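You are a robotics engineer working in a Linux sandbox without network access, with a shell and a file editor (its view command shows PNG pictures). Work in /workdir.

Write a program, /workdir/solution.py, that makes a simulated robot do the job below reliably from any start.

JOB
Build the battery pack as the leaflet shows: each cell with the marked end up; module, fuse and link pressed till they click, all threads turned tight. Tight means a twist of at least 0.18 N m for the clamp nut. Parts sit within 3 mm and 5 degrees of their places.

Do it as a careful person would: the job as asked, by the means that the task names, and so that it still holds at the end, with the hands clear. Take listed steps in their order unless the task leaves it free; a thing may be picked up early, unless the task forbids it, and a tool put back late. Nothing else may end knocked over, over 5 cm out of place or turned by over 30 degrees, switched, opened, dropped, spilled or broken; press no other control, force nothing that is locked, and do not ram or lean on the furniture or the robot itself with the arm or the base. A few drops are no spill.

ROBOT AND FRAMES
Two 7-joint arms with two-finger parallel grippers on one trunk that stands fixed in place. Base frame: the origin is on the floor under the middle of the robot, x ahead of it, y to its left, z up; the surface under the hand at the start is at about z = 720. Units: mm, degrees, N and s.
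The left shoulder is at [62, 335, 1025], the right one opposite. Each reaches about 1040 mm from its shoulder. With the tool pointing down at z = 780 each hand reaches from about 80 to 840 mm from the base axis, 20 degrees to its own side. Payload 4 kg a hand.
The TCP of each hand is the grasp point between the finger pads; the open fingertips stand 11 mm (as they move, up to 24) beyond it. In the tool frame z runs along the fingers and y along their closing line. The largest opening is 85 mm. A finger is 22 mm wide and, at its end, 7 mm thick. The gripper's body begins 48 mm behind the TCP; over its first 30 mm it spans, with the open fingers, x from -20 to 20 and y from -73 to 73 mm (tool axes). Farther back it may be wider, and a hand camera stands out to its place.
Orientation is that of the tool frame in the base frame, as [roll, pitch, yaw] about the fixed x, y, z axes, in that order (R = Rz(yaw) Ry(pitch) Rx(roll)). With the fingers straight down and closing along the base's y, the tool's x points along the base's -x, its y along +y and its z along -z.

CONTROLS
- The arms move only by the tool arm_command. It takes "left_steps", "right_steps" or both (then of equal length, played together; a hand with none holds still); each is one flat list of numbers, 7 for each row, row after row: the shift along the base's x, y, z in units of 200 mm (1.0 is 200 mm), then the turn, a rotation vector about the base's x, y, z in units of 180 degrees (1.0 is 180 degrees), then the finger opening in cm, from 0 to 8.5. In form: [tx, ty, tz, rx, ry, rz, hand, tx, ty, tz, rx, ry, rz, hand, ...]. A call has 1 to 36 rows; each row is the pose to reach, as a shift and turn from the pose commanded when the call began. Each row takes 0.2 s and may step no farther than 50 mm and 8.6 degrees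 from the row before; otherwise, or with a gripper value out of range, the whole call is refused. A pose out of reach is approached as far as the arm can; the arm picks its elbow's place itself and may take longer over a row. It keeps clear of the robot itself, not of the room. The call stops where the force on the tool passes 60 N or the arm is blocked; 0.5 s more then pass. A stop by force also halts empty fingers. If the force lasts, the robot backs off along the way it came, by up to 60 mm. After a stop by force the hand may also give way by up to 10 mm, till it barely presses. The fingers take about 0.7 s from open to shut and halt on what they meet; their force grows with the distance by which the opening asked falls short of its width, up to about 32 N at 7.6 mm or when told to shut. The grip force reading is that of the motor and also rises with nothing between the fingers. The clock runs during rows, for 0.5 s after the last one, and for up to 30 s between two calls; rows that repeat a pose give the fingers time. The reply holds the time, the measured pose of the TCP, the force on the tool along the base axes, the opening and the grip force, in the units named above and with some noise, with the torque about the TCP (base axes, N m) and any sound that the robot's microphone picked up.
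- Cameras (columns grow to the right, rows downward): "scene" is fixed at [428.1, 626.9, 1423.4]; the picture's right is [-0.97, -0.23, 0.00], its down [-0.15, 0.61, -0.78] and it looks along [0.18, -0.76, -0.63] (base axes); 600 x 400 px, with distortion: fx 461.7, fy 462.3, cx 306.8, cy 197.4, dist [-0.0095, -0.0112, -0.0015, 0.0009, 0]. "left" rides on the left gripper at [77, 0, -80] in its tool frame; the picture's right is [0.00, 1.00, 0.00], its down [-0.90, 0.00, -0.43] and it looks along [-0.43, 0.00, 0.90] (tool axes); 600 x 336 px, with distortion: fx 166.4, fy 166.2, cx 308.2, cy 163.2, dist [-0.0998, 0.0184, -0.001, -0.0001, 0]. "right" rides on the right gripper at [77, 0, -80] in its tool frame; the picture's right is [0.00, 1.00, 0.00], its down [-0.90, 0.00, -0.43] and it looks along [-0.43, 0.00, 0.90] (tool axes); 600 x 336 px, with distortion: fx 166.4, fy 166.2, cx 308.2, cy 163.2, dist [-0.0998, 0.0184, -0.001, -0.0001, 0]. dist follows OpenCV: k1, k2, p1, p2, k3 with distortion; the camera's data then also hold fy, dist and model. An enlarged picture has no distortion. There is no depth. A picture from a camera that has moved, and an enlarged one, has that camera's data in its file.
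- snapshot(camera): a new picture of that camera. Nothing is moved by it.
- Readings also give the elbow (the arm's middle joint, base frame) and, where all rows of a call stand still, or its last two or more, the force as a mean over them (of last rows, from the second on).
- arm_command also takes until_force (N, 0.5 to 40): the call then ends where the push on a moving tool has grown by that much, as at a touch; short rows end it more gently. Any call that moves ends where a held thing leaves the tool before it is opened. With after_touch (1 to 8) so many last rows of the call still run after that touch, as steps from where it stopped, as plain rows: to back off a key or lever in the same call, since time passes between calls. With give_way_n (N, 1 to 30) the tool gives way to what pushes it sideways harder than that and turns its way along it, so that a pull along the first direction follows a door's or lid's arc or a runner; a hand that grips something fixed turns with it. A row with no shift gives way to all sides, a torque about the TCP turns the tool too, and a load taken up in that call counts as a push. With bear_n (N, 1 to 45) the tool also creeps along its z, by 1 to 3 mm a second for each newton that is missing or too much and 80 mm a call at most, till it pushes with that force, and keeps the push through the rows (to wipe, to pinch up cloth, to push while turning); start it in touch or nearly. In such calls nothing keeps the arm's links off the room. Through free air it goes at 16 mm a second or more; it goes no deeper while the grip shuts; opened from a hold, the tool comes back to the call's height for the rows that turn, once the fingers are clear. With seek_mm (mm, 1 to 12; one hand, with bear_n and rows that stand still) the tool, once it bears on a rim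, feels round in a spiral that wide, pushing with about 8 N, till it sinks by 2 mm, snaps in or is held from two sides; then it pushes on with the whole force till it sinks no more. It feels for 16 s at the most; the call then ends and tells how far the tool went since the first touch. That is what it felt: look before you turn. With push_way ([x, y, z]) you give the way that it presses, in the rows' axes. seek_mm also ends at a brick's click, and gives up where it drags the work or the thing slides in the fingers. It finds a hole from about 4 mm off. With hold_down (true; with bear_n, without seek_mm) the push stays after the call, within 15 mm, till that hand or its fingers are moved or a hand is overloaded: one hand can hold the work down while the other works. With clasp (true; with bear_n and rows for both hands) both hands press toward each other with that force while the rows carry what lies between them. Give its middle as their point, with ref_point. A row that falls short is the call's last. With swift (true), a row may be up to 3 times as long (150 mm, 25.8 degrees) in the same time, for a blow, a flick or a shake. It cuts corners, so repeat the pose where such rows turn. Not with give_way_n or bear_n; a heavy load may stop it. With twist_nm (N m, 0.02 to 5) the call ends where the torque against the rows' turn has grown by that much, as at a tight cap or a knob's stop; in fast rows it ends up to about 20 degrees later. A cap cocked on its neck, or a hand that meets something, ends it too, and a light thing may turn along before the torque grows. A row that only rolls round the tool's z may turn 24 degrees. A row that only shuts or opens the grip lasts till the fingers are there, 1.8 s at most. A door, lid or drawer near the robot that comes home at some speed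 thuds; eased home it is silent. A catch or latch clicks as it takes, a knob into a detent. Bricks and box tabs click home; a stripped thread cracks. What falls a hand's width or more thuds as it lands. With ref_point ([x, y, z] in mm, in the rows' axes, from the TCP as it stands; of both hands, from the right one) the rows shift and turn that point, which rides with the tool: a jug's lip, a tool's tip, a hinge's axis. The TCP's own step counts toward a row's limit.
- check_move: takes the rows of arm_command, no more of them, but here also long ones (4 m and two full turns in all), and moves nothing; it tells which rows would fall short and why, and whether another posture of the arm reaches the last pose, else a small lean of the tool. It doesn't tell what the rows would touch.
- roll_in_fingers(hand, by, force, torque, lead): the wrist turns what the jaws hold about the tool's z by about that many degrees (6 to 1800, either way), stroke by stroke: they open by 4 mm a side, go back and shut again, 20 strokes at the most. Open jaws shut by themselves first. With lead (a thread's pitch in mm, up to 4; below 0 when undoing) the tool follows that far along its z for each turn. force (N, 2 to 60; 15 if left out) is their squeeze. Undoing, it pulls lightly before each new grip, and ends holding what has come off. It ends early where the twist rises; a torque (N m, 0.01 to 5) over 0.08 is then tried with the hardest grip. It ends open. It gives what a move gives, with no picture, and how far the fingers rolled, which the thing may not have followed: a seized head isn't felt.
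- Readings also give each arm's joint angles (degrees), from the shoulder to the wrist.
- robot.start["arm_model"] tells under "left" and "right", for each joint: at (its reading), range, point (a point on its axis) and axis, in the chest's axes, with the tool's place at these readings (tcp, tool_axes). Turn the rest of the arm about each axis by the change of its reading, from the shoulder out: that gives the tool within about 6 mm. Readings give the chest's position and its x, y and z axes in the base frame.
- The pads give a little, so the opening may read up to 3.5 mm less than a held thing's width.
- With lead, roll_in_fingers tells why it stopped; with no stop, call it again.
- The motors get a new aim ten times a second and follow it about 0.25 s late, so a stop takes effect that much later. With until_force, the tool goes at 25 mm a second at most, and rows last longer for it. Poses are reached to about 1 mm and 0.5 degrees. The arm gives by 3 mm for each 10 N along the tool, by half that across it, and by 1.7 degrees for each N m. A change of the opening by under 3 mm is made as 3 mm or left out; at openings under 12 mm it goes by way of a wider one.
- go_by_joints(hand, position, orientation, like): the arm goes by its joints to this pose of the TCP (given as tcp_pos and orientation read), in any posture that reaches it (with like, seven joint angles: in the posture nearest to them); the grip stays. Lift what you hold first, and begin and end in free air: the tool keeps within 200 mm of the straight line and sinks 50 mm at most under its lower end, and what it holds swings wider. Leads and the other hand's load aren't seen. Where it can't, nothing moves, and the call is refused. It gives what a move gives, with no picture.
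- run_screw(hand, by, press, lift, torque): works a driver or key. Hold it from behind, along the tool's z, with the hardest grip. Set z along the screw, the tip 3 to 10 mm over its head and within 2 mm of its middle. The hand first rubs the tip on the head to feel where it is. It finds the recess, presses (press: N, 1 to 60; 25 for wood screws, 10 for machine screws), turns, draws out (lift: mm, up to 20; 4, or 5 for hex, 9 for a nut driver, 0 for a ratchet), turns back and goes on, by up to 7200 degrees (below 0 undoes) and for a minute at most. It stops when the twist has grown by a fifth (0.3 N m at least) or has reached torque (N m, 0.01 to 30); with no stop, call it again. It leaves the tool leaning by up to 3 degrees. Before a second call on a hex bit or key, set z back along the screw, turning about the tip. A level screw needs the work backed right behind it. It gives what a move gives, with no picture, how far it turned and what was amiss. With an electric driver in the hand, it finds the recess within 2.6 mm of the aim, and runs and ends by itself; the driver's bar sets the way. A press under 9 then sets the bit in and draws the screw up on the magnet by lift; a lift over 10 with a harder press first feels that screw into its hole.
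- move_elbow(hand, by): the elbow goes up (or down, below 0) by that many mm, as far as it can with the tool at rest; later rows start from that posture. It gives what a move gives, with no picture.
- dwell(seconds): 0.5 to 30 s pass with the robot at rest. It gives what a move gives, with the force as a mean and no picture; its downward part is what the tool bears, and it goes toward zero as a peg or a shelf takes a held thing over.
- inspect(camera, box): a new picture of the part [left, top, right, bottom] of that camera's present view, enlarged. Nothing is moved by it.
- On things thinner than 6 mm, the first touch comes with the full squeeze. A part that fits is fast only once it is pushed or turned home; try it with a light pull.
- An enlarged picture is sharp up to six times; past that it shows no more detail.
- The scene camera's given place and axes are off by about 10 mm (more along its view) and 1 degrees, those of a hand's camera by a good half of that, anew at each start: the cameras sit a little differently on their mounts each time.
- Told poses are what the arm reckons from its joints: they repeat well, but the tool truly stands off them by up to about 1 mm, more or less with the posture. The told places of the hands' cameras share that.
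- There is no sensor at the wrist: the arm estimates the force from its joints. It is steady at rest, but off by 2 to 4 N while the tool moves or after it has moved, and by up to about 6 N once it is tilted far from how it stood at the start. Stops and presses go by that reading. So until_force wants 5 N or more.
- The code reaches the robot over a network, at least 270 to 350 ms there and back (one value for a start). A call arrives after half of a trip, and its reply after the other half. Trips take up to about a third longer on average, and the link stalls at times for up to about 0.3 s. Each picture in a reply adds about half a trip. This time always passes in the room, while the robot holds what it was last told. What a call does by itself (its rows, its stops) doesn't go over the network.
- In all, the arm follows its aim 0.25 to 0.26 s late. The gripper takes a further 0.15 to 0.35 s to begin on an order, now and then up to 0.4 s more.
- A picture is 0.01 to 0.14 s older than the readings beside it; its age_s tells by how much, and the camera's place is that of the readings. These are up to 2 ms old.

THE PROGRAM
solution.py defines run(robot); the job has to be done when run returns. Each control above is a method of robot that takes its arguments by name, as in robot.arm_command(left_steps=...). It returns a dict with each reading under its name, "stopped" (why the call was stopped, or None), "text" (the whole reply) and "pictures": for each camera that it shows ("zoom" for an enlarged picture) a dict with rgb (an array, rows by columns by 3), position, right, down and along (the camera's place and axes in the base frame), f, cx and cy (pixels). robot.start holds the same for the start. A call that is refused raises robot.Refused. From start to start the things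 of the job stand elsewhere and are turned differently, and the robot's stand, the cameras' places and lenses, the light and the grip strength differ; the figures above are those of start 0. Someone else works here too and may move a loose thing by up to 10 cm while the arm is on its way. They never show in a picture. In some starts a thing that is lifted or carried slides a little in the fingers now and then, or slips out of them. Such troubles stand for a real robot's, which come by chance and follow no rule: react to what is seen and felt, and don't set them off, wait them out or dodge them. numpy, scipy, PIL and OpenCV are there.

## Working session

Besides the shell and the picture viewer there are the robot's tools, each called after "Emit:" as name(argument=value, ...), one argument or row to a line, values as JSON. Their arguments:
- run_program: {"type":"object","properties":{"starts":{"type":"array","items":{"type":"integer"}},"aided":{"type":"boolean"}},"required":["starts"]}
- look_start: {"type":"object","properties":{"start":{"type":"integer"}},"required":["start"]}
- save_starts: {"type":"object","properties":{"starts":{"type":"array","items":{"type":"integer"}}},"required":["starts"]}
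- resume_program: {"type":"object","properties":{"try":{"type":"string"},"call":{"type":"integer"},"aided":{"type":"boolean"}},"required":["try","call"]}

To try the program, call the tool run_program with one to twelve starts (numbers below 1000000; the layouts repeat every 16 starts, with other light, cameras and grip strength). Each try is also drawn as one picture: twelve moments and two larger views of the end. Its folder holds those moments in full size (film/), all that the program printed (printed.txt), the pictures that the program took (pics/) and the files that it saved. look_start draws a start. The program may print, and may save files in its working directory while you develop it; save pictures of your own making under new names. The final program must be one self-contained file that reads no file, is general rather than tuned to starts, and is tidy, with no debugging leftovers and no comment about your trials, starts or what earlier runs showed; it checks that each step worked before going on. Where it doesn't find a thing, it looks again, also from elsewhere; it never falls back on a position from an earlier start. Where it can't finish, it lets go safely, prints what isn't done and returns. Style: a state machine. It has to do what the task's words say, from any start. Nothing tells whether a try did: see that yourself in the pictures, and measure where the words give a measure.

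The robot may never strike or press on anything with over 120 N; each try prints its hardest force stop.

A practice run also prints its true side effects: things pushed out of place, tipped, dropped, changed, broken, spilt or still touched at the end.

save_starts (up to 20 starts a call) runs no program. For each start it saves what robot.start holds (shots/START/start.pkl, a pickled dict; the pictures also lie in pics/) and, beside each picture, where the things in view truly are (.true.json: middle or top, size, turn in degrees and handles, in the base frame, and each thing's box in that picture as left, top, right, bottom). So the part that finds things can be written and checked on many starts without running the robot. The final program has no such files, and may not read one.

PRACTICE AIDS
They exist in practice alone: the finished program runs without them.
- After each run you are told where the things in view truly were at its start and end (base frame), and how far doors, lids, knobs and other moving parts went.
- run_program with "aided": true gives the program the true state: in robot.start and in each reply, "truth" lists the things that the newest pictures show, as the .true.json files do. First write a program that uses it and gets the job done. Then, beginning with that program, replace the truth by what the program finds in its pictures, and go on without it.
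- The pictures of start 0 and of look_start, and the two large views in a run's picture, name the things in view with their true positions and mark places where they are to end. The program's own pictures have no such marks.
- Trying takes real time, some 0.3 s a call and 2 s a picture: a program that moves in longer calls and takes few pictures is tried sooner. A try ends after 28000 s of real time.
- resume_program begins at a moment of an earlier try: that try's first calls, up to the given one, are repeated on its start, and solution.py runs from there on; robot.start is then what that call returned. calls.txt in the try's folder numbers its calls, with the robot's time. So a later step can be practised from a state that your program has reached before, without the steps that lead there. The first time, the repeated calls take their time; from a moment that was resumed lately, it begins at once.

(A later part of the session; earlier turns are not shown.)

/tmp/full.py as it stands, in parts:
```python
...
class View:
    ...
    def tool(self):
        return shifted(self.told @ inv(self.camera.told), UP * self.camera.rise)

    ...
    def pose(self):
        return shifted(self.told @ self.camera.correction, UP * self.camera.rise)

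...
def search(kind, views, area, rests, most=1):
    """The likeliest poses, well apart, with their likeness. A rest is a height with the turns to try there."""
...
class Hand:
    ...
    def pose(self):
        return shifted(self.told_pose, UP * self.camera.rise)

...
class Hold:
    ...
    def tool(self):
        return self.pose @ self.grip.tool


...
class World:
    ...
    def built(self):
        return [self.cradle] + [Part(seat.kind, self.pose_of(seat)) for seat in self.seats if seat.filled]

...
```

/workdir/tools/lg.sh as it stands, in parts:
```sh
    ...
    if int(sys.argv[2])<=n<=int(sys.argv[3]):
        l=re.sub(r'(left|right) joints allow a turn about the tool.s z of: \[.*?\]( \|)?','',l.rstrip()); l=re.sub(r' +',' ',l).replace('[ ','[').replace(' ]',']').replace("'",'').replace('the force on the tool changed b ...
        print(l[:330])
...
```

Emit:
run_program(
  starts=[403,404,405,406,407,409,412,413,414,415],
  aided=true,
)

```text
start 403: the program ran to its end; ended at 1978 s after 770 calls; force stops 0; side effects: none; picture: runs/038_start403/film.png
truly, at the start (base frame, mm): pack cradle middle [667.0, -119.0, 765.0], turned -94.0 degrees; pack cell middle [515.0, 191.0, 752.0], turned 98.0 degrees; pack cell middle [720.0, 233.0, 752.0], turned 165.0 degrees; pack cell middle [615.0, 173.0, 758.0], turned -90.0 degrees; pack cell middle [665.0, 173.0, 758.0], turned -90.0 degrees; pack cell middle [560.0, 204.0, 752.0], turned -67.0 degrees; pack cell middle [665.0, 127.0, 758.0], turned -90.0 degrees; pack cell middle [599.0, 39.0, 752.0], turned 169.0 degrees; pack cell middle [729.0, 66.0, 752.0], turned -22.0 degrees; cell clamp middle [585.0, -100.0, 726.0], turned -90.0 degrees; contact strip middle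 [514.0, -54.0, 738.0], turned 77.0 degrees; clamp nut middle [538.0, -366.0, 727.0], turned 120.0 degrees; clamp nut middle [732.0, -376.0, 727.0], turned 13.0 degrees; guard module middle [517.0, -296.0, 729.0], turned -166.0 degrees; pack fuse middle [580.0, -299.0, 724.0], turned 38.0 degrees; arming link middle [715.0, -488.0, 726.0], turned 43.0 degrees
truly, at the end (base frame, mm): pack cradle middle [607.0, -82.0, 765.0], turned -93.0 degrees; pack cell middle [623.0, -143.0, 764.0], turned 22.0 degrees; pack cell middle [622.0, -167.0, 764.0], turned 1.0 degrees; pack cell middle [628.0, -47.0, 764.0], turned -35.0 degrees; pack cell middle [627.0, -71.0, 764.0], turned -10.0 degrees; pack cell middle [625.0, -119.0, 764.0], turned 165.0 degrees; pack cell middle [630.0, -23.0, 764.0], turned -36.0 degrees; pack cell middle [631.0, 1.0, 764.0], turned -168.0 degrees; pack cell middle [626.0, -95.0, 764.0], turned -47.0 degrees; cell clamp middle [626.0, -83.0, 793.0], turned -93.0 degrees; contact strip middle [627.0, -83.0, 805.0], turned 87.0 degrees; clamp nut middle [621.0, -190.0, 810.0], turned 136.0 degrees; clamp nut middle [632.0, 24.0, 810.0], turned 41.0 degrees; guard module middle [583.0, -21.0, 742.0], turned -93.0 degrees; pack fuse middle [579.0, -92.0, 749.0], turned 87.0 degrees; arming link middle [576.0, -155.0, 750.0], turned 87.0 degrees
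Setback in insert: the guard module does not find its way in
Setback in insert: the guard module does not find its way in
Setback in insert: the guard module does not find its way in
The battery pack is built.

start 404: the program ran to its end; ended at 2066 s after 844 calls; force stops 0; side effects: bp guard is still touched; picture: runs/038_start404/film.png
truly, at the start (base frame, mm): pack cradle middle [745.0, -1.0, 765.0], turned -91.0 degrees; pack cell middle [540.0, 303.0, 752.0], turned 74.0 degrees; pack cell middle [770.0, 337.0, 752.0], turned -174.0 degrees; pack cell middle [585.0, 274.0, 752.0], turned -71.0 degrees; pack cell middle [710.0, 276.0, 758.0], turned -89.0 degrees; pack cell middle [549.0, 176.0, 752.0], turned 116.0 degrees; pack cell middle [711.0, 230.0, 758.0], turned -89.0 degrees; pack cell middle [608.0, 182.0, 752.0], turned 132.0 degrees; pack cell middle [774.0, 188.0, 752.0], turned -109.0 degrees; cell clamp middle [638.0, -4.0, 726.0], turned -89.0 degrees; contact strip middle [579.0, -6.0, 738.0], turned -111.0 degrees; clamp nut middle [592.0, -296.0, 727.0], turned 87.0 degrees; clamp nut middle [608.0, -233.0, 727.0], turned 50.0 degrees; guard module middle [736.0, -428.0, 729.0], turned -82.0 degrees; pack fuse middle [551.0, -205.0, 724.0], turned 128.0 degrees; arming link middle [701.0, -427.0, 726.0], turned 91.0 degrees
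truly, at the end (base frame, mm): pack cradle middle [658.0, 2.0, 765.0], turned -86.0 degrees; pack cell middle [682.0, -56.0, 764.0], turned 153.0 degrees; pack cell middle [680.0, -32.0, 764.0], turned -79.0 degrees; pack cell middle [679.0, -8.0, 764.0], turned 10.0 degrees; pack cell middle [673.0, 63.0, 764.0], turned 140.0 degrees; pack cell middle [672.0, 87.0, 764.0], turned 97.0 degrees; pack cell middle [677.0, 16.0, 764.0], turned 142.0 degrees; pack cell middle [675.0, 39.0, 764.0], turned 80.0 degrees; pack cell middle [683.0, -80.0, 764.0], turned -159.0 degrees; cell clamp middle [678.0, 4.0, 793.0], turned -86.0 degrees; contact strip middle [678.0, 3.0, 805.0], turned -86.0 degrees; clamp nut middle [685.0, -103.0, 810.0], turned -161.0 degrees; clamp nut middle [670.0, 110.0, 810.0], turned 93.0 degrees; guard module middle [627.0, 60.0, 747.0], turned -85.0 degrees; pack fuse middle [551.0, -205.0, 724.0], turned 128.0 degrees; arming link middle [701.0, -427.0, 726.0], turned 91.0 degrees
Setback in insert: the left nut does not find its way in
Setback in insert: the guard module does not find its way in
Setback in insert: the guard module does not find its way in
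Setback in insert: the guard module does not find its way in
Setback in insert: the guard module does not find its way in
Setback in insert: the guard module does not find its way in
Setback in insert: the guard module does not find its way in
Setback in insert: the guard module does not find its way in
Not done: guard module, fuse, link

start 405: the program ran to its end; ended at 1598 s after 742 calls; force stops 4, the hardest at 79 N; side effects: bp strip is still touched; bp nut0 is still touched; picture: runs/038_start405/film.png
truly, at the start (base frame, mm): pack cradle middle [730.0, -120.0, 765.0], turned -92.0 degrees; pack cell middle [610.0, 246.0, 752.0], turned -156.0 degrees; pack cell middle [772.0, 192.0, 752.0], turned -142.0 degrees; pack cell middle [542.0, 169.0, 752.0], turned 173.0 degrees; pack cell middle [715.0, 173.0, 758.0], turned -90.0 degrees; pack cell middle [597.0, 120.0, 752.0], turned -107.0 degrees; pack cell middle [715.0, 127.0, 758.0], turned -90.0 degrees; pack cell middle [554.0, 113.0, 752.0], turned 100.0 degrees; pack cell middle [776.0, 41.0, 752.0], turned 161.0 degrees; cell clamp middle [635.0, -100.0, 726.0], turned -90.0 degrees; contact strip middle [594.0, -105.0, 738.0], turned 79.0 degrees; clamp nut middle [666.0, -376.0, 727.0], turned -127.0 degrees; clamp nut middle [511.0, -99.0, 727.0], turned -130.0 degrees; guard module middle [539.0, -393.0, 729.0], turned -80.0 degrees; pack fuse middle [596.0, -314.0, 724.0], turned 71.0 degrees; arming link middle [633.0, -261.0, 726.0], turned 109.0 degrees
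truly, at the end (base frame, mm): pack cradle middle [524.0, 25.0, 773.0], turned -94.0 degrees; pack cell middle [541.0, -13.0, 774.0], turned 131.0 degrees; pack cell middle [538.0, -61.0, 777.0], turned -36.0 degrees; pack cell middle [540.0, -37.0, 776.0], turned 108.0 degrees; pack cell middle [544.0, 35.0, 771.0], turned -64.0 degrees; pack cell middle [546.0, 59.0, 769.0], turned -138.0 degrees; pack cell middle [547.0, 83.0, 768.0], turned -63.0 degrees; pack cell middle [549.0, 107.0, 766.0], turned -83.0 degrees; pack cell middle [543.0, 11.0, 773.0], turned 157.0 degrees; cell clamp middle [544.0, 25.0, 801.0], turned -94.0 degrees; contact strip middle [545.0, 26.0, 814.0], turned -93.0 degrees; clamp nut middle [551.0, 133.0, 816.0], turned -74.0 degrees; clamp nut middle [538.0, -80.0, 826.0], turned -36.0 degrees; guard module middle [539.0, -393.0, 729.0], turned -80.0 degrees; pack fuse middle [596.0, -314.0, 724.0], turned 71.0 degrees; arming link middle [663.0, -302.0, 726.0], turned 128.0 degrees
Setback in insert: the cell 1 (plus up) stopped 4.1 mm over its seat
Setback in insert: the cell 1 (plus up) stopped 12.1 mm over its seat
Setback in insert: the cell 1 (plus up) stopped 7.7 mm over its seat
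Setback in fetch: the right arm was held up: stopped in row 6 (right hand): the held thing left the tool; the commanded pose is now the measured one
Setback in insert: the left nut does not find its way in
Setback in insert: the left nut does not find its way in
Setback in insert: the cradle is not where it was
Setback in set_down: the left arm was held up: stopped in row 4 (left hand): the force on the tool passed its limit at 70 N (the readings are from after the stop); the commanded pose is now the measured one
Setback in set_down: the left arm was held up: stopped in row 4 (left hand): the force on the tool passed its limit at 79 N (the readings are from after the stop); the commanded pose is now the measured one
Setback in set_down: the left arm was held up: stopped in row 4 (left hand): the force on the tool passed its limit at 79 N (the readings are from after the stop); the commanded pose is now the measured one
Setback in set_down: the left arm was held up: stopped in row 4 (left hand): the force on the tool passed its limit at 78 N (the readings are from after the stop); the commanded pose is now the measured one
Not done: right nut, left nut, guard module, fuse, link

start 406: the program ran to its end; ended at 2670 s after 1279 calls; force stops 0; side effects: none; picture: runs/038_start406/film.png
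truly, at the start (base frame, mm): pack cradle middle [731.0, 85.0, 765.0], turned -89.0 degrees; pack cell middle [559.0, 329.0, 752.0], turned -148.0 degrees; pack cell middle [776.0, 438.0, 752.0], turned -122.0 degrees; pack cell middle [581.0, 419.0, 752.0], turned -151.0 degrees; pack cell middle [711.0, 353.0, 758.0], turned -91.0 degrees; pack cell middle [602.0, 317.0, 752.0], turned 117.0 degrees; pack cell middle [710.0, 307.0, 758.0], turned -91.0 degrees; pack cell middle [547.0, 258.0, 752.0], turned 81.0 degrees; pack cell middle [778.0, 244.0, 752.0], turned -109.0 degrees; cell clamp middle [635.0, 100.0, 726.0], turned -90.0 degrees; contact strip middle [569.0, 113.0, 734.0], turned -116.0 degrees; clamp nut middle [759.0, -270.0, 727.0], turned 168.0 degrees; clamp nut middle [642.0, -124.0, 727.0], turned 84.0 degrees; guard module middle [616.0, -57.0, 729.0], turned 38.0 degrees; pack fuse middle [554.0, -58.0, 724.0], turned -21.0 degrees; arming link middle [594.0, -194.0, 726.0], turned 25.0 degrees
truly, at the end (base frame, mm): pack cradle middle [654.0, 68.0, 765.0], turned -88.0 degrees; pack cell middle [672.0, 152.0, 764.0], turned 11.0 degrees; pack cell middle [676.0, 33.0, 764.0], turned -82.0 degrees; pack cell middle [676.0, 9.0, 764.0], turned -118.0 degrees; pack cell middle [674.0, 81.0, 764.0], turned 155.0 degrees; pack cell middle [675.0, 57.0, 764.0], turned 31.0 degrees; pack cell middle [673.0, 129.0, 764.0], turned -145.0 degrees; pack cell middle [674.0, 105.0, 764.0], turned -30.0 degrees; pack cell middle [677.0, -15.0, 764.0], turned -127.0 degrees; cell clamp middle [674.0, 68.0, 793.0], turned -89.0 degrees; contact strip middle [674.0, 68.0, 805.0], turned -89.0 degrees; clamp nut middle [671.0, 176.0, 810.0],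 turned 38.0 degrees; clamp nut middle [678.0, -38.0, 810.0], turned 55.0 degrees; guard module middle [626.0, 127.0, 742.0], turned -88.0 degrees; pack fuse middle [605.0, 55.0, 730.0], turned 92.0 degrees; arming link middle [594.0, -194.0, 726.0], turned 25.0 degrees
Setback in examine: the contact strip is not where it was
Setback in fetch: the fingers shut to 0 mm, not to 15 mm
Setback in insert: the contact strip stopped 5.7 mm over its seat
Setback in release: the fuse is not in its seat
Setback in choose: no way was found to hold the fuse
Setback in choose: no way was found to hold the fuse
Setback in choose: no way was found to hold the fuse
Setback in choose: no way was found to hold the fuse
Setback in choose: no way was found to hold the fuse
Setback in choose: no way was found to hold the fuse
Not done: fuse, link

start 407: the program ran to its end; ended at 2474 s after 1189 calls; force stops 0; side effects: none; picture: runs/038_start407/film.png
truly, at the start (base frame, mm): pack cradle middle [744.0, -9.0, 765.0], turned -94.0 degrees; pack cell middle [596.0, 329.0, 752.0], turned 41.0 degrees; pack cell middle [770.0, 339.0, 752.0], turned -51.0 degrees; pack cell middle [563.0, 246.0, 752.0], turned -36.0 degrees; pack cell middle [714.0, 275.0, 758.0], turned -87.0 degrees; pack cell middle [666.0, 227.0, 758.0], turned -87.0 degrees; pack cell middle [716.0, 229.0, 758.0], turned -87.0 degrees; pack cell middle [604.0, 199.0, 752.0], turned 72.0 degrees; pack cell middle [779.0, 168.0, 752.0], turned 29.0 degrees; cell clamp middle [659.0, -32.0, 726.0], turned -90.0 degrees; contact strip middle [570.0, 32.0, 739.0], turned -73.0 degrees; clamp nut middle [646.0, -351.0, 727.0], turned 134.0 degrees; clamp nut middle [623.0, -259.0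, 727.0], turned 150.0 degrees; guard module middle [622.0, -197.0, 729.0], turned 3.0 degrees; pack fuse middle [553.0, -219.0, 724.0], turned -42.0 degrees; arming link middle [597.0, -120.0, 726.0], turned 55.0 degrees
truly, at the end (base frame, mm): pack cradle middle [628.0, 17.0, 765.0], turned -93.0 degrees; pack cell middle [644.0, -44.0, 764.0], turned -40.0 degrees; pack cell middle [646.0, -20.0, 764.0], turned -178.0 degrees; pack cell middle [650.0, 52.0, 764.0], turned 80.0 degrees; pack cell middle [652.0, 76.0, 764.0], turned 148.0 degrees; pack cell middle [647.0, 4.0, 764.0], turned -133.0 degrees; pack cell middle [649.0, 28.0, 764.0], turned -78.0 degrees; pack cell middle [653.0, 100.0, 764.0], turned 54.0 degrees; pack cell middle [643.0, -68.0, 764.0], turned 12.0 degrees; cell clamp middle [648.0, 16.0, 793.0], turned -94.0 degrees; contact strip middle [647.0, 15.0, 805.0], turned -94.0 degrees; clamp nut middle [654.0, 123.0, 810.0], turned 14.0 degrees; clamp nut middle [641.0, -91.0, 810.0], turned 117.0 degrees; guard module middle [605.0, 79.0, 742.0], turned -94.0 degrees; pack fuse middle [578.0, 9.0, 732.0], turned 87.0 degrees; arming link middle [597.0, -120.0, 726.0], turned 55.0 degrees
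Setback in insert: the guard module does not find its way in
Setback in insert: the guard module does not find its way in
Setback in insert: the guard module does not find its way in
Setback in insert: the guard module met something over its seat
Setback in insert: the guard module met something over its seat
Setback in insert: the fuse does not find its way in
Setback in release: the fuse is not in its seat
Setback in choose: no way was found to hold the fuse
Setback in choose: no way was found to hold the fuse
Setback in choose: no way was found to hold the fuse
Setback in choose: no way was found to hold the fuse
Setback in choose: no way was found to hold the fuse
Not done: fuse, link

start 409: the program ran to its end; ended at 2004 s after 814 calls; force stops 0; side effects: bp guard is still touched; picture: runs/038_start409/film.png
truly, at the start (base frame, mm): pack cradle middle [690.0, -19.0, 765.0], turned -95.0 degrees; pack cell middle [506.0, 336.0, 752.0], turned -53.0 degrees; pack cell middle [704.0, 365.0, 752.0], turned 160.0 degrees; pack cell middle [491.0, 243.0, 752.0], turned -175.0 degrees; pack cell middle [665.0, 273.0, 758.0], turned -90.0 degrees; pack cell middle [615.0, 227.0, 758.0], turned -90.0 degrees; pack cell middle [665.0, 227.0, 758.0], turned -90.0 degrees; pack cell middle [530.0, 180.0, 752.0], turned 128.0 degrees; pack cell middle [675.0, 143.0, 752.0], turned 54.0 degrees; cell clamp middle [597.0, 15.0, 726.0], turned -92.0 degrees; contact strip middle [501.0, -39.0, 737.0], turned -82.0 degrees; clamp nut middle [614.0, -183.0, 727.0], turned 79.0 degrees; clamp nut middle [544.0, -283.0, 727.0], turned -96.0 degrees; guard module middle [708.0, -376.0, 729.0], turned -153.0 degrees; pack fuse middle [600.0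, -257.0, 724.0], turned 46.0 degrees; arming link middle [725.0, -188.0, 726.0], turned 154.0 degrees
truly, at the end (base frame, mm): pack cradle middle [634.0, -17.0, 765.0], turned -85.0 degrees; pack cell middle [657.0, -51.0, 764.0], turned -32.0 degrees; pack cell middle [661.0, -99.0, 764.0], turned -5.0 degrees; pack cell middle [655.0, -28.0, 764.0], turned -80.0 degrees; pack cell middle [649.0, 44.0, 764.0], turned 148.0 degrees; pack cell middle [659.0, -75.0, 764.0], turned -144.0 degrees; pack cell middle [653.0, -4.0, 764.0], turned 150.0 degrees; pack cell middle [651.0, 20.0, 764.0], turned 68.0 degrees; pack cell middle [647.0, 68.0, 764.0], turned 61.0 degrees; cell clamp middle [654.0, -15.0, 793.0], turned -85.0 degrees; contact strip middle [654.0, -16.0, 805.0], turned 95.0 degrees; clamp nut middle [663.0, -122.0, 810.0], turned 49.0 degrees; clamp nut middle [645.0, 91.0, 810.0], turned 91.0 degrees; guard module middle [602.0, 40.0, 747.0], turned -86.0 degrees; pack fuse middle [600.0, -257.0, 724.0], turned 46.0 degrees; arming link middle [725.0, -188.0, 726.0], turned 154.0 degrees
Setback in insert: the guard module does not find its way in
Setback in insert: the guard module does not find its way in
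Setback in insert: the guard module does not find its way in
Setback in insert: the guard module does not find its way in
Setback in insert: the guard module does not find its way in
Setback in insert: the guard module does not find its way in
Setback in insert: the guard module does not find its way in
Not done: guard module, fuse, link

start 412: the program ran to its end; ended at 1155 s after 513 calls; force stops 4, the hardest at 79 N; side effects: bp strip is still touched; bp nut0 is still touched; picture: runs/038_start412/film.png
truly, at the start (base frame, mm): pack cradle middle [726.0, -61.0, 765.0], turned -89.0 degrees; pack cell middle [552.0, 284.0, 752.0], turned 100.0 degrees; pack cell middle [593.0, 262.0, 752.0], turned -165.0 degrees; pack cell middle [596.0, 221.0, 752.0], turned 178.0 degrees; pack cell middle [715.0, 223.0, 758.0], turned -90.0 degrees; pack cell middle [620.0, 156.0, 752.0], turned 27.0 degrees; pack cell middle [715.0, 177.0, 758.0], turned -90.0 degrees; pack cell middle [591.0, 107.0, 752.0], turned 10.0 degrees; pack cell middle [773.0, 91.0, 752.0], turned -121.0 degrees; cell clamp middle [642.0, -78.0, 726.0], turned -92.0 degrees; contact strip middle [574.0, -57.0, 738.0], turned -100.0 degrees; clamp nut middle [595.0, -362.0, 727.0], turned 153.0 degrees; clamp nut middle [586.0, -298.0, 727.0], turned 37.0 degrees; guard module middle [669.0, -312.0, 729.0], turned 9.0 degrees; pack fuse middle [748.0, -462.0, 724.0], turned -29.0 degrees; arming link middle [717.0, -401.0, 726.0], turned 136.0 degrees
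truly, at the end (base frame, mm): pack cradle middle [563.0, 25.0, 776.0], turned -73.0 degrees; pack cell middle [601.0, -26.0, 777.0], turned -145.0 degrees; pack cell middle [586.0, 19.0, 774.0], turned -87.0 degrees; pack cell middle [572.0, 65.0, 771.0], turned 137.0 degrees; pack cell middle [565.0, 88.0, 769.0], turned -105.0 degrees; pack cell middle [593.0, -3.0, 775.0], turned -24.0 degrees; pack cell middle [579.0, 42.0, 772.0], turned -107.0 degrees; pack cell middle [557.0, 111.0, 767.0], turned 101.0 degrees; pack cell middle [608.0, -49.0, 779.0], turned 119.0 degrees; cell clamp middle [585.0, 34.0, 802.0], turned -73.0 degrees; contact strip middle [585.0, 35.0, 814.0], turned -73.0 degrees; clamp nut middle [554.0, 138.0, 816.0], turned -135.0 degrees; clamp nut middle [618.0, -66.0, 827.0], turned 106.0 degrees; guard module middle [669.0, -312.0, 729.0], turned 9.0 degrees; pack fuse middle [748.0, -462.0, 724.0], turned -29.0 degrees; arming link middle [717.0, -420.0, 726.0], turned 138.0 degrees
Setback in insert: the cell 7 (plus up) does not find its way in
Setback in insert: the left nut does not find its way in
Setback in insert: the left nut does not find its way in
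Setback in insert: the cradle is not where it was
Setback in set_down: the left arm was held up: stopped in row 4 (left hand): the force on the tool passed its limit at 68 N (the readings are from after the stop); the commanded pose is now the measured one
Setback in set_down: the left arm was held up: stopped in row 4 (left hand): the force on the tool passed its limit at 79 N (the readings are from after the stop); the commanded pose is now the measured one
Setback in set_down: the left arm was held up: stopped in row 4 (left hand): the force on the tool passed its limit at 79 N (the readings are from after the stop); the commanded pose is now the measured one
Setback in set_down: the left arm was held up: stopped in row 4 (left hand): the force on the tool passed its limit at 70 N (the readings are from after the stop); the commanded pose is now the measured one
Not done: right nut, left nut, guard module, fuse, link

start 413: the program ran to its end; ended at 954 s after 566 calls; force stops 0; side effects: bp clamp is still touched; picture: runs/038_start413/film.png
truly, at the start (base frame, mm): pack cradle middle [742.0, 93.0, 765.0], turned -90.0 degrees; pack cell middle [659.0, 439.0, 758.0], turned -89.0 degrees; pack cell middle [782.0, 401.0, 752.0], turned 174.0 degrees; pack cell middle [660.0, 393.0, 758.0], turned -89.0 degrees; pack cell middle [710.0, 394.0, 758.0], turned -89.0 degrees; pack cell middle [661.0, 347.0, 758.0], turned -89.0 degrees; pack cell middle [711.0, 348.0, 758.0], turned -89.0 degrees; pack cell middle [667.0, 239.0, 752.0], turned 62.0 degrees; pack cell middle [777.0, 315.0, 752.0], turned 16.0 degrees; cell clamp middle [612.0, 101.0, 726.0], turned -95.0 degrees; contact strip middle [573.0, 352.0, 728.0], turned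 72.0 degrees; clamp nut middle [565.0, -216.0, 727.0], turned -169.0 degrees; clamp nut middle [625.0, -108.0, 727.0], turned 26.0 degrees; guard module middle [567.0, 24.0, 729.0], turned 32.0 degrees; pack fuse middle [757.0, -320.0, 724.0], turned -57.0 degrees; arming link middle [639.0, -202.0, 726.0], turned -153.0 degrees
truly, at the end (base frame, mm): pack cradle middle [739.0, 95.0, 765.0], turned -89.0 degrees; pack cell middle [759.0, 83.0, 764.0], turned -162.0 degrees; pack cell middle [760.0, 12.0, 764.0], turned -113.0 degrees; pack cell middle [758.0, 179.0, 764.0], turned 16.0 degrees; pack cell middle [759.0, 107.0, 764.0], turned -133.0 degrees; pack cell middle [759.0, 131.0, 764.0], turned -59.0 degrees; pack cell middle [758.0, 156.0, 764.0], turned 151.0 degrees; pack cell middle [760.0, 35.0, 764.0], turned 92.0 degrees; pack cell middle [760.0, 59.0, 764.0], turned 90.0 degrees; cell clamp middle [719.0, 134.0, 839.0], turned -90.0 degrees; contact strip middle [573.0, 352.0, 728.0], turned 72.0 degrees; clamp nut middle [565.0, -216.0, 727.0], turned -169.0 degrees; clamp nut middle [625.0, -108.0, 727.0], turned 26.0 degrees; guard module middle [567.0, 24.0, 729.0], turned 32.0 degrees; pack fuse middle [757.0, -320.0, 724.0], turned -57.0 degrees; arming link middle [639.0, -202.0, 726.0], turned -153.0 degrees
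Setback in insert: the cradle is not where it was
Setback in insert: the cradle is not where it was
Setback in insert: the cradle is not where it was
Setback in insert: the cradle is not where it was
Setback in insert: the cradle is not where it was
Setback in insert: the cradle is not where it was
Setback in insert: the cradle is not where it was
Not done: clamp, contact strip, right nut, left nut, guard module, fuse, link

start 414: the program ran to its end; ended at 2446 s after 1038 calls; force stops 0; side effects: none; picture: runs/038_start414/film.png
truly, at the start (base frame, mm): pack cradle middle [690.0, 0.0, 765.0], turned -90.0 degrees; pack cell middle [489.0, 292.0, 752.0], turned 118.0 degrees; pack cell middle [713.0, 323.0, 752.0], turned -15.0 degrees; pack cell middle [497.0, 250.0, 752.0], turned -68.0 degrees; pack cell middle [665.0, 273.0, 758.0], turned -90.0 degrees; pack cell middle [510.0, 202.0, 752.0], turned -23.0 degrees; pack cell middle [665.0, 227.0, 758.0], turned -90.0 degrees; pack cell middle [527.0, 155.0, 752.0], turned -132.0 degrees; pack cell middle [717.0, 183.0, 752.0], turned 36.0 degrees; cell clamp middle [597.0, 19.0, 726.0], turned -94.0 degrees; contact strip middle [504.0, -16.0, 738.0], turned -89.0 degrees; clamp nut middle [738.0, -162.0, 727.0], turned 2.0 degrees; clamp nut middle [700.0, -406.0, 727.0], turned 102.0 degrees; guard module middle [601.0, -265.0, 729.0], turned -34.0 degrees; pack fuse middle [723.0, -259.0, 724.0], turned -101.0 degrees; arming link middle [518.0, -172.0, 726.0], turned -44.0 degrees
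truly, at the end (base frame, mm): pack cradle middle [628.0, -24.0, 765.0], turned -91.0 degrees; pack cell middle [649.0, 12.0, 764.0], turned -3.0 degrees; pack cell middle [647.0, -60.0, 764.0], turned 90.0 degrees; pack cell middle [647.0, -84.0, 764.0], turned 159.0 degrees; pack cell middle [649.0, 36.0, 764.0], turned 135.0 degrees; pack cell middle [648.0, -36.0, 764.0], turned 68.0 degrees; pack cell middle [648.0, -12.0, 764.0], turned -119.0 degrees; pack cell middle [649.0, 60.0, 764.0], turned 65.0 degrees; pack cell middle [646.0, -108.0, 764.0], turned 159.0 degrees; cell clamp middle [648.0, -24.0, 793.0], turned -91.0 degrees; contact strip middle [648.0, -24.0, 805.0], turned -91.0 degrees; clamp nut middle [650.0, 83.0, 810.0], turned -79.0 degrees; clamp nut middle [646.0, -131.0, 810.0], turned 157.0 degrees; guard module middle [602.0, 37.0, 742.0], turned -91.0 degrees; pack fuse middle [601.0, -35.0, 749.0], turned 89.0 degrees; arming link middle [600.0, -98.0, 750.0], turned 89.0 degrees
Setback in insert: the cell 1 (plus up) stopped 11.6 mm over its seat
Setback in insert: the cell 1 (plus up) stopped 13.6 mm over its seat
Setback in insert: the cell 1 (plus up) stopped 10.8 mm over its seat
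Setback in fetch: the nut is not where it was
Setback in insert: the guard module does not find its way in
Setback in insert: the guard module does not find its way in
Setback in insert: the guard module does not find its way in
Setback in insert: the guard module does not find its way in
Setback in insert: the guard module does not find its way in
The battery pack is built.

start 415: the program ran to its end; ended at 2464 s after 1058 calls; force stops 0; side effects: bp guard is still touched; picture: runs/038_start415/film.png
truly, at the start (base frame, mm): pack cradle middle [744.0, -9.0, 765.0], turned -90.0 degrees; pack cell middle [542.0, 183.0, 752.0], turned -97.0 degrees; pack cell middle [775.0, 255.0, 752.0], turned 140.0 degrees; pack cell middle [659.0, 295.0, 758.0], turned -94.0 degrees; pack cell middle [709.0, 292.0, 758.0], turned -94.0 degrees; pack cell middle [538.0, 272.0, 752.0], turned -139.0 degrees; pack cell middle [706.0, 246.0, 758.0], turned -94.0 degrees; pack cell middle [596.0, 239.0, 752.0], turned -137.0 degrees; pack cell middle [697.0, 149.0, 752.0], turned 131.0 degrees; cell clamp middle [635.0, 0.0, 726.0], turned -90.0 degrees; contact strip middle [603.0, -76.0, 736.0], turned 112.0 degrees; clamp nut middle [604.0, -253.0, 727.0], turned -99.0 degrees; clamp nut middle [518.0, -108.0, 727.0], turned 8.0 degrees; guard module middle [680.0, -365.0, 729.0], turned 68.0 degrees; pack fuse middle [741.0, -380.0, 724.0], turned -163.0 degrees; arming link middle [622.0, -341.0, 726.0], turned -28.0 degrees
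truly, at the end (base frame, mm): pack cradle middle [664.0, -10.0, 765.0], turned -88.0 degrees; pack cell middle [686.0, -69.0, 764.0], turned -170.0 degrees; pack cell middle [687.0, -94.0, 764.0], turned -14.0 degrees; pack cell middle [686.0, -46.0, 764.0], turned -48.0 degrees; pack cell middle [684.0, 2.0, 764.0], turned -121.0 degrees; pack cell middle [684.0, -22.0, 764.0], turned -29.0 degrees; pack cell middle [682.0, 50.0, 764.0], turned -120.0 degrees; pack cell middle [683.0, 26.0, 764.0], turned -57.0 degrees; pack cell middle [681.0, 74.0, 764.0], turned 134.0 degrees; cell clamp middle [684.0, -10.0, 793.0], turned -88.0 degrees; contact strip middle [684.0, -11.0, 805.0], turned 92.0 degrees; clamp nut middle [688.0, -117.0, 810.0], turned -57.0 degrees; clamp nut middle [680.0, 97.0, 810.0], turned 5.0 degrees; guard module middle [635.0, 49.0, 748.0], turned -88.0 degrees; pack fuse middle [741.0, -380.0, 724.0], turned -163.0 degrees; arming link middle [622.0, -341.0, 726.0], turned -28.0 degrees
Setback in insert: the cell 5 (plus up) stopped 2.9 mm over its seat
Setback in insert: the cell 5 (plus up) stopped 2.8 mm over its seat
Setback in insert: the cell 6 (minus up) met something over its seat
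Setback in insert: the cell 6 (minus up) met something over its seat
Setback in insert: the cell 6 (minus up) met something over its seat
Setback in insert: the cell 6 (minus up) stopped 10.2 mm over its seat
Setback in insert: the cell 6 (minus up) has slid too far in the fingers
Setback in fetch: the fingers shut to 0 mm, not to 24 mm
Setback in insert: the guard module does not find its way in
Setback in insert: the guard module does not find its way in
Setback in insert: the guard module does not find its way in
Setback in insert: the guard module does not find its way in
Setback in insert: the guard module does not find its way in
Setback in insert: the guard module does not find its way in
Not done: guard module, fuse, link
```

```bash
cd /workdir
cat > tools/ins.py <<'P'
"""ins.py RUN PATTERN [max]: the INSERT sections whose FETCH line matches"""
import sys,re,glob
f=glob.glob(f'/workdir/runs/{sys.argv[1]}*/log.txt')[0]; on=False; show=False; n=0; most=int(sys.argv[3]) if len(sys.argv)>3 else 1; skip=int(sys.argv[4]) if len(sys.argv)>4 else 0
for l in open(f):
    if l.startswith('FETCH'): on=bool(re.search(sys.argv[2],l)); head=l.strip()
    if re.match('[A-Z_]+ #',l):
        if l.startswith('INSERT') and on:
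            n+=1; show=skip<n<=skip+most
            if show: print(re.sub(' +',' ',head))
        elif not re.match('PRESS|RELEASE|SCREW',l): show=False
    if show and not l.startswith('  truth') and not(l.startswith('  #') and not re.search(r'S\[|over |STOP|stopped|heard',l)):
        l=re.sub(r'(left|right) joints allow a turn about the tool.s z of: \[.*?\]( \|)?','',l.rstrip()); l=re.sub(r' +',' ',l).replace('[ ','[').replace(' ]',']').replace("'",'').replace('the force on the tool changed by as much as was asked','TOUCH').replace('until_force: ','uf'); l=re.sub(r'; the commanded pose[^|]*','',l); l=re.sub(r'stopped in row (\d+) \(\w+ hand\)',r'STOP\1',l); l=re.sub(r' t\d+ ',' ',l); l=re.sub(r' p\[[^]]*\]','',l)
        print(l[:260])
P
python3 tools/ins.py 038_start403 'module>guard' 4; python3 tools/ins.py 038_start409 'module>guard' 2
```

```text
FETCH #514 t1430 guard module>guard module [ 517.46 -296.24 728.3 ] r+15/-76:0.0 r+15/-5:0.2
INSERT #523 t1451
 label (16, array([-0.23, 3.71, 0.19, 0.49]))
 fit 527_o26 check_hold guard module step [0.13 0.03 -0.05 0. 0. -0.] [0.97] err [-0.43 0.9 0.01] tilt 0.1/0
 #531 r {uf8} w24.1 F[0 3 1] e[-0.2 0.7 -0.3] S[-0.3 0.7 8.8]0.1deg
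 #532 r {uf8} w24.1 F[0 3 2] e[-0. 0.6 8.2] S[-0.1 0.6 6.2]0.1deg STOP7: TOUCH
 #533 r {bear_n: 9} w24.1 F[-2 2 8] e[-0. 0.6 -0.1] S[-0.1 0.7 6.1]0.1deg
 #534 r {bear_n: 9, seek_mm: 2.5} w24.1 F[0 -8 12] e[-3.8 3.6 3.9] S[-4.1 3.1 4.9]0.7deg the right tool went since the first touch: [-3.7, 3.0, -1.4]
PRINT Setback in insert: the guard module does not find its way in
FETCH #514 t1430 guard module>guard module [ 517.46 -296.24 728.3 ] r+15/-76:0.0 r+15/-5:0.2
INSERT #537 t1492
 label (16, array([-11.11, 13.65, -0.1 , 1.77]))
 fit 541_o27 check_hold guard module step [0.02 0.02 -0.1 0. 0. -0.] [0.97] err [-0.07 0.02 -0.06] tilt 0.2/0
 #545 r {uf8} w24.1 F[0 1 1] e[-0.2 0.1 -0.2] S[-0.3 0.1 8.9]0.1deg
 #546 r {uf8} w24.1 F[0 0 2] e[-0. 0.6 7.9] S[-0.1 0.6 5.9]0.1deg STOP7: TOUCH
 #547 r {bear_n: 9} w24.1 F[-3 -1 10] e[-0. 0.5 0.] S[-0.1 0.6 5.9]0.2deg
 #548 r {bear_n: 9, seek_mm: 2.5} w24.1 F[2 1 8] e[-1.8 2.5 5.3] S[-1.7 2.4 5.2]0.4deg the right tool went since the first touch: [-2.0, 2.1, -0.6]
PRINT Setback in insert: the guard module does not find its way in
FETCH #514 t1430 guard module>guard module [ 517.46 -296.24 728.3 ] r+15/-76:0.0 r+15/-5:0.2
INSERT #551 t1530
 label (16, array([-10.57, 2.82, 0.12, 0.01]))
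 fit 555_o28 check_hold guard module step [0.05 0.02 -0.13 0. 0. -0.01] [0.94] err [-0.2 0.27 0.24] tilt 0.2/0
 #559 r {uf8} w24.1 F[1 2 2] e[0.2 0.7 -0.7] S[0.2 0.7 8.4]0.2deg
 #560 r {uf8} w24.1 F[2 3 2] e[-0.1 0.8 8.] S[-0.1 0.8 6.]0.2deg STOP7: TOUCH
 #561 r {bear_n: 9} w24.1 F[0 1 8] e[-0. 0.7 -0.1] S[0.1 0.7 5.9]0.3deg
 #562 r {bear_n: 9, seek_mm: 2.5} w24.1 F[-2 4 6] e[-0.7 2.8 3.9] S[-0.9 3. 4.5]0.5deg the right tool went since the first touch: [-0.6, 2.4, -1.2]
PRINT Setback in insert: the guard module does not find its way in
FETCH #654 t1722 guard module>guard module [495.72 -93.61 728.3 ] r+15/119:0.0 r+15/-3:0.2
INSERT #661 t1739
 label (16, array([-0.74, 1.28, 0.13, 0.34]))
 fit 666_o30 check_hold guard module step [0.42 0.01 -0.02 0. -0. -0.] [0.8] err [2.3 0.52 -3.98] tilt 0.0/12
 #670 r {uf8} w24.1 F[-1 1 2] e[-0. -0.1 -0.5] S[0. -0.2 8.6]0.1deg
 #671 r {uf8} w24.1 F[-1 0 7] e[0.3 0.5 4.] S[0.3 0.5 2.]0.1deg
 #672 r {bear_n: 9} w24.1 F[-1 1 8] e[0.3 0.4 3.9] S[0.4 0.5 1.9]0.3deg
 #673 r w24.1 F[0 2 1] e[0. 0.1 0.1] S[0.3 0.5 2.]0.0deg
PRESS #673 t1762
 #674 r {bear_n: 18} w24.1 F[2 1 18] e[-0.6 -0.1 -0.9] S[0.4 0.6 1.1]1.6deg
 #675 r {bear_n: 28} w24.1 F[3 1 30] e[4.9 3.2 14.] S[0.3 0.6 0.8]2.4deg
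 #676 r w24.1 F[1 0 0] e[0.2 0. 0.] S[0.4 0.6 0.8]2.1deg
 fit 677_o31 check_hold guard module step [0.17 0.02 -0.19 0. 0. -0.] [0.81] err [2.1 0.62 -3.88] tilt 2.1/14
RELEASE #677 t1772
 fit 680_o32 stands_at guard module step [-0.54 0.03 1.47 0.21 -0.8 0.01] [0.8] err [0.92 0.83 -3.55] tilt 2.9/10
FETCH #517 t1397 guard module>guard module [ 707.84 -376.07 728.3 ] r+15/-62:0.0 r+15/-5:0.3
INSERT #526 t1417
 label (16, array([-0.48, 2.7 , -0.39, 0.11]))
 fit 530_o31 check_hold guard module step [0.23 0.06 -0.04 0. -0. -0.] [0.95] err [-0.03 0.14 -0.1] tilt 0.2/0
 #534 r {uf8} w24.0 F[0 -1 1] e[-0.3 -0.3 -0.2] S[-0.2 -0.3 8.9]0.1deg
 #535 r {uf8} w24.0 F[0 0 2] e[0.3 0.6 8.7] S[0.3 0.7 6.7]0.2deg STOP7: TOUCH
 #536 r {bear_n: 9} w24.0 F[-3 -2 8] e[0.4 0.5 -0.1] S[0.4 0.6 6.6]0.3deg
 #537 r {bear_n: 9, seek_mm: 2.5} w24.0 F[-2 4 6] e[-3.4 -2. 4.2] S[-3.2 -1.9 5.7]0.8deg the right tool went since the first touch: [-3.4, -2.7, -1.1]
PRINT Setback in insert: the guard module does not find its way in
FETCH #517 t1397 guard module>guard module [ 707.84 -376.07 728.3 ] r+15/-62:0.0 r+15/-5:0.3
INSERT #540 t1457
 label (16, array([-5.39, -4.52, -0.3 , 2.79]))
 fit 544_o32 check_hold guard module step [0.04 0.06 -0.13 -0. 0. 0.] [0.97] err [0.12 0.38 0.09] tilt 0.3/0
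 #548 r {uf8} w24.0 F[0 0 1] e[0.1 0.2 -0.4] S[0. 0.2 8.7]0.1deg
 #549 r {uf8} w24.0 F[1 0 3] e[0.2 0.5 9.] S[0.1 0.5 7.]0.1deg STOP7: TOUCH
 #550 r {bear_n: 9} w24.0 F[-1 -1 9] e[0.3 0.4 -0.2] S[0.2 0.6 6.8]0.3deg
 #551 r {bear_n: 9, seek_mm: 2.5} w24.0 F[0 3 6] e[0.3 1.1 4.3] S[0.7 1.5 5.7]1.2deg the right tool went since the first touch: [0.0, 0.6, -1.2]
PRINT Setback in insert: the guard module does not find its way in
```

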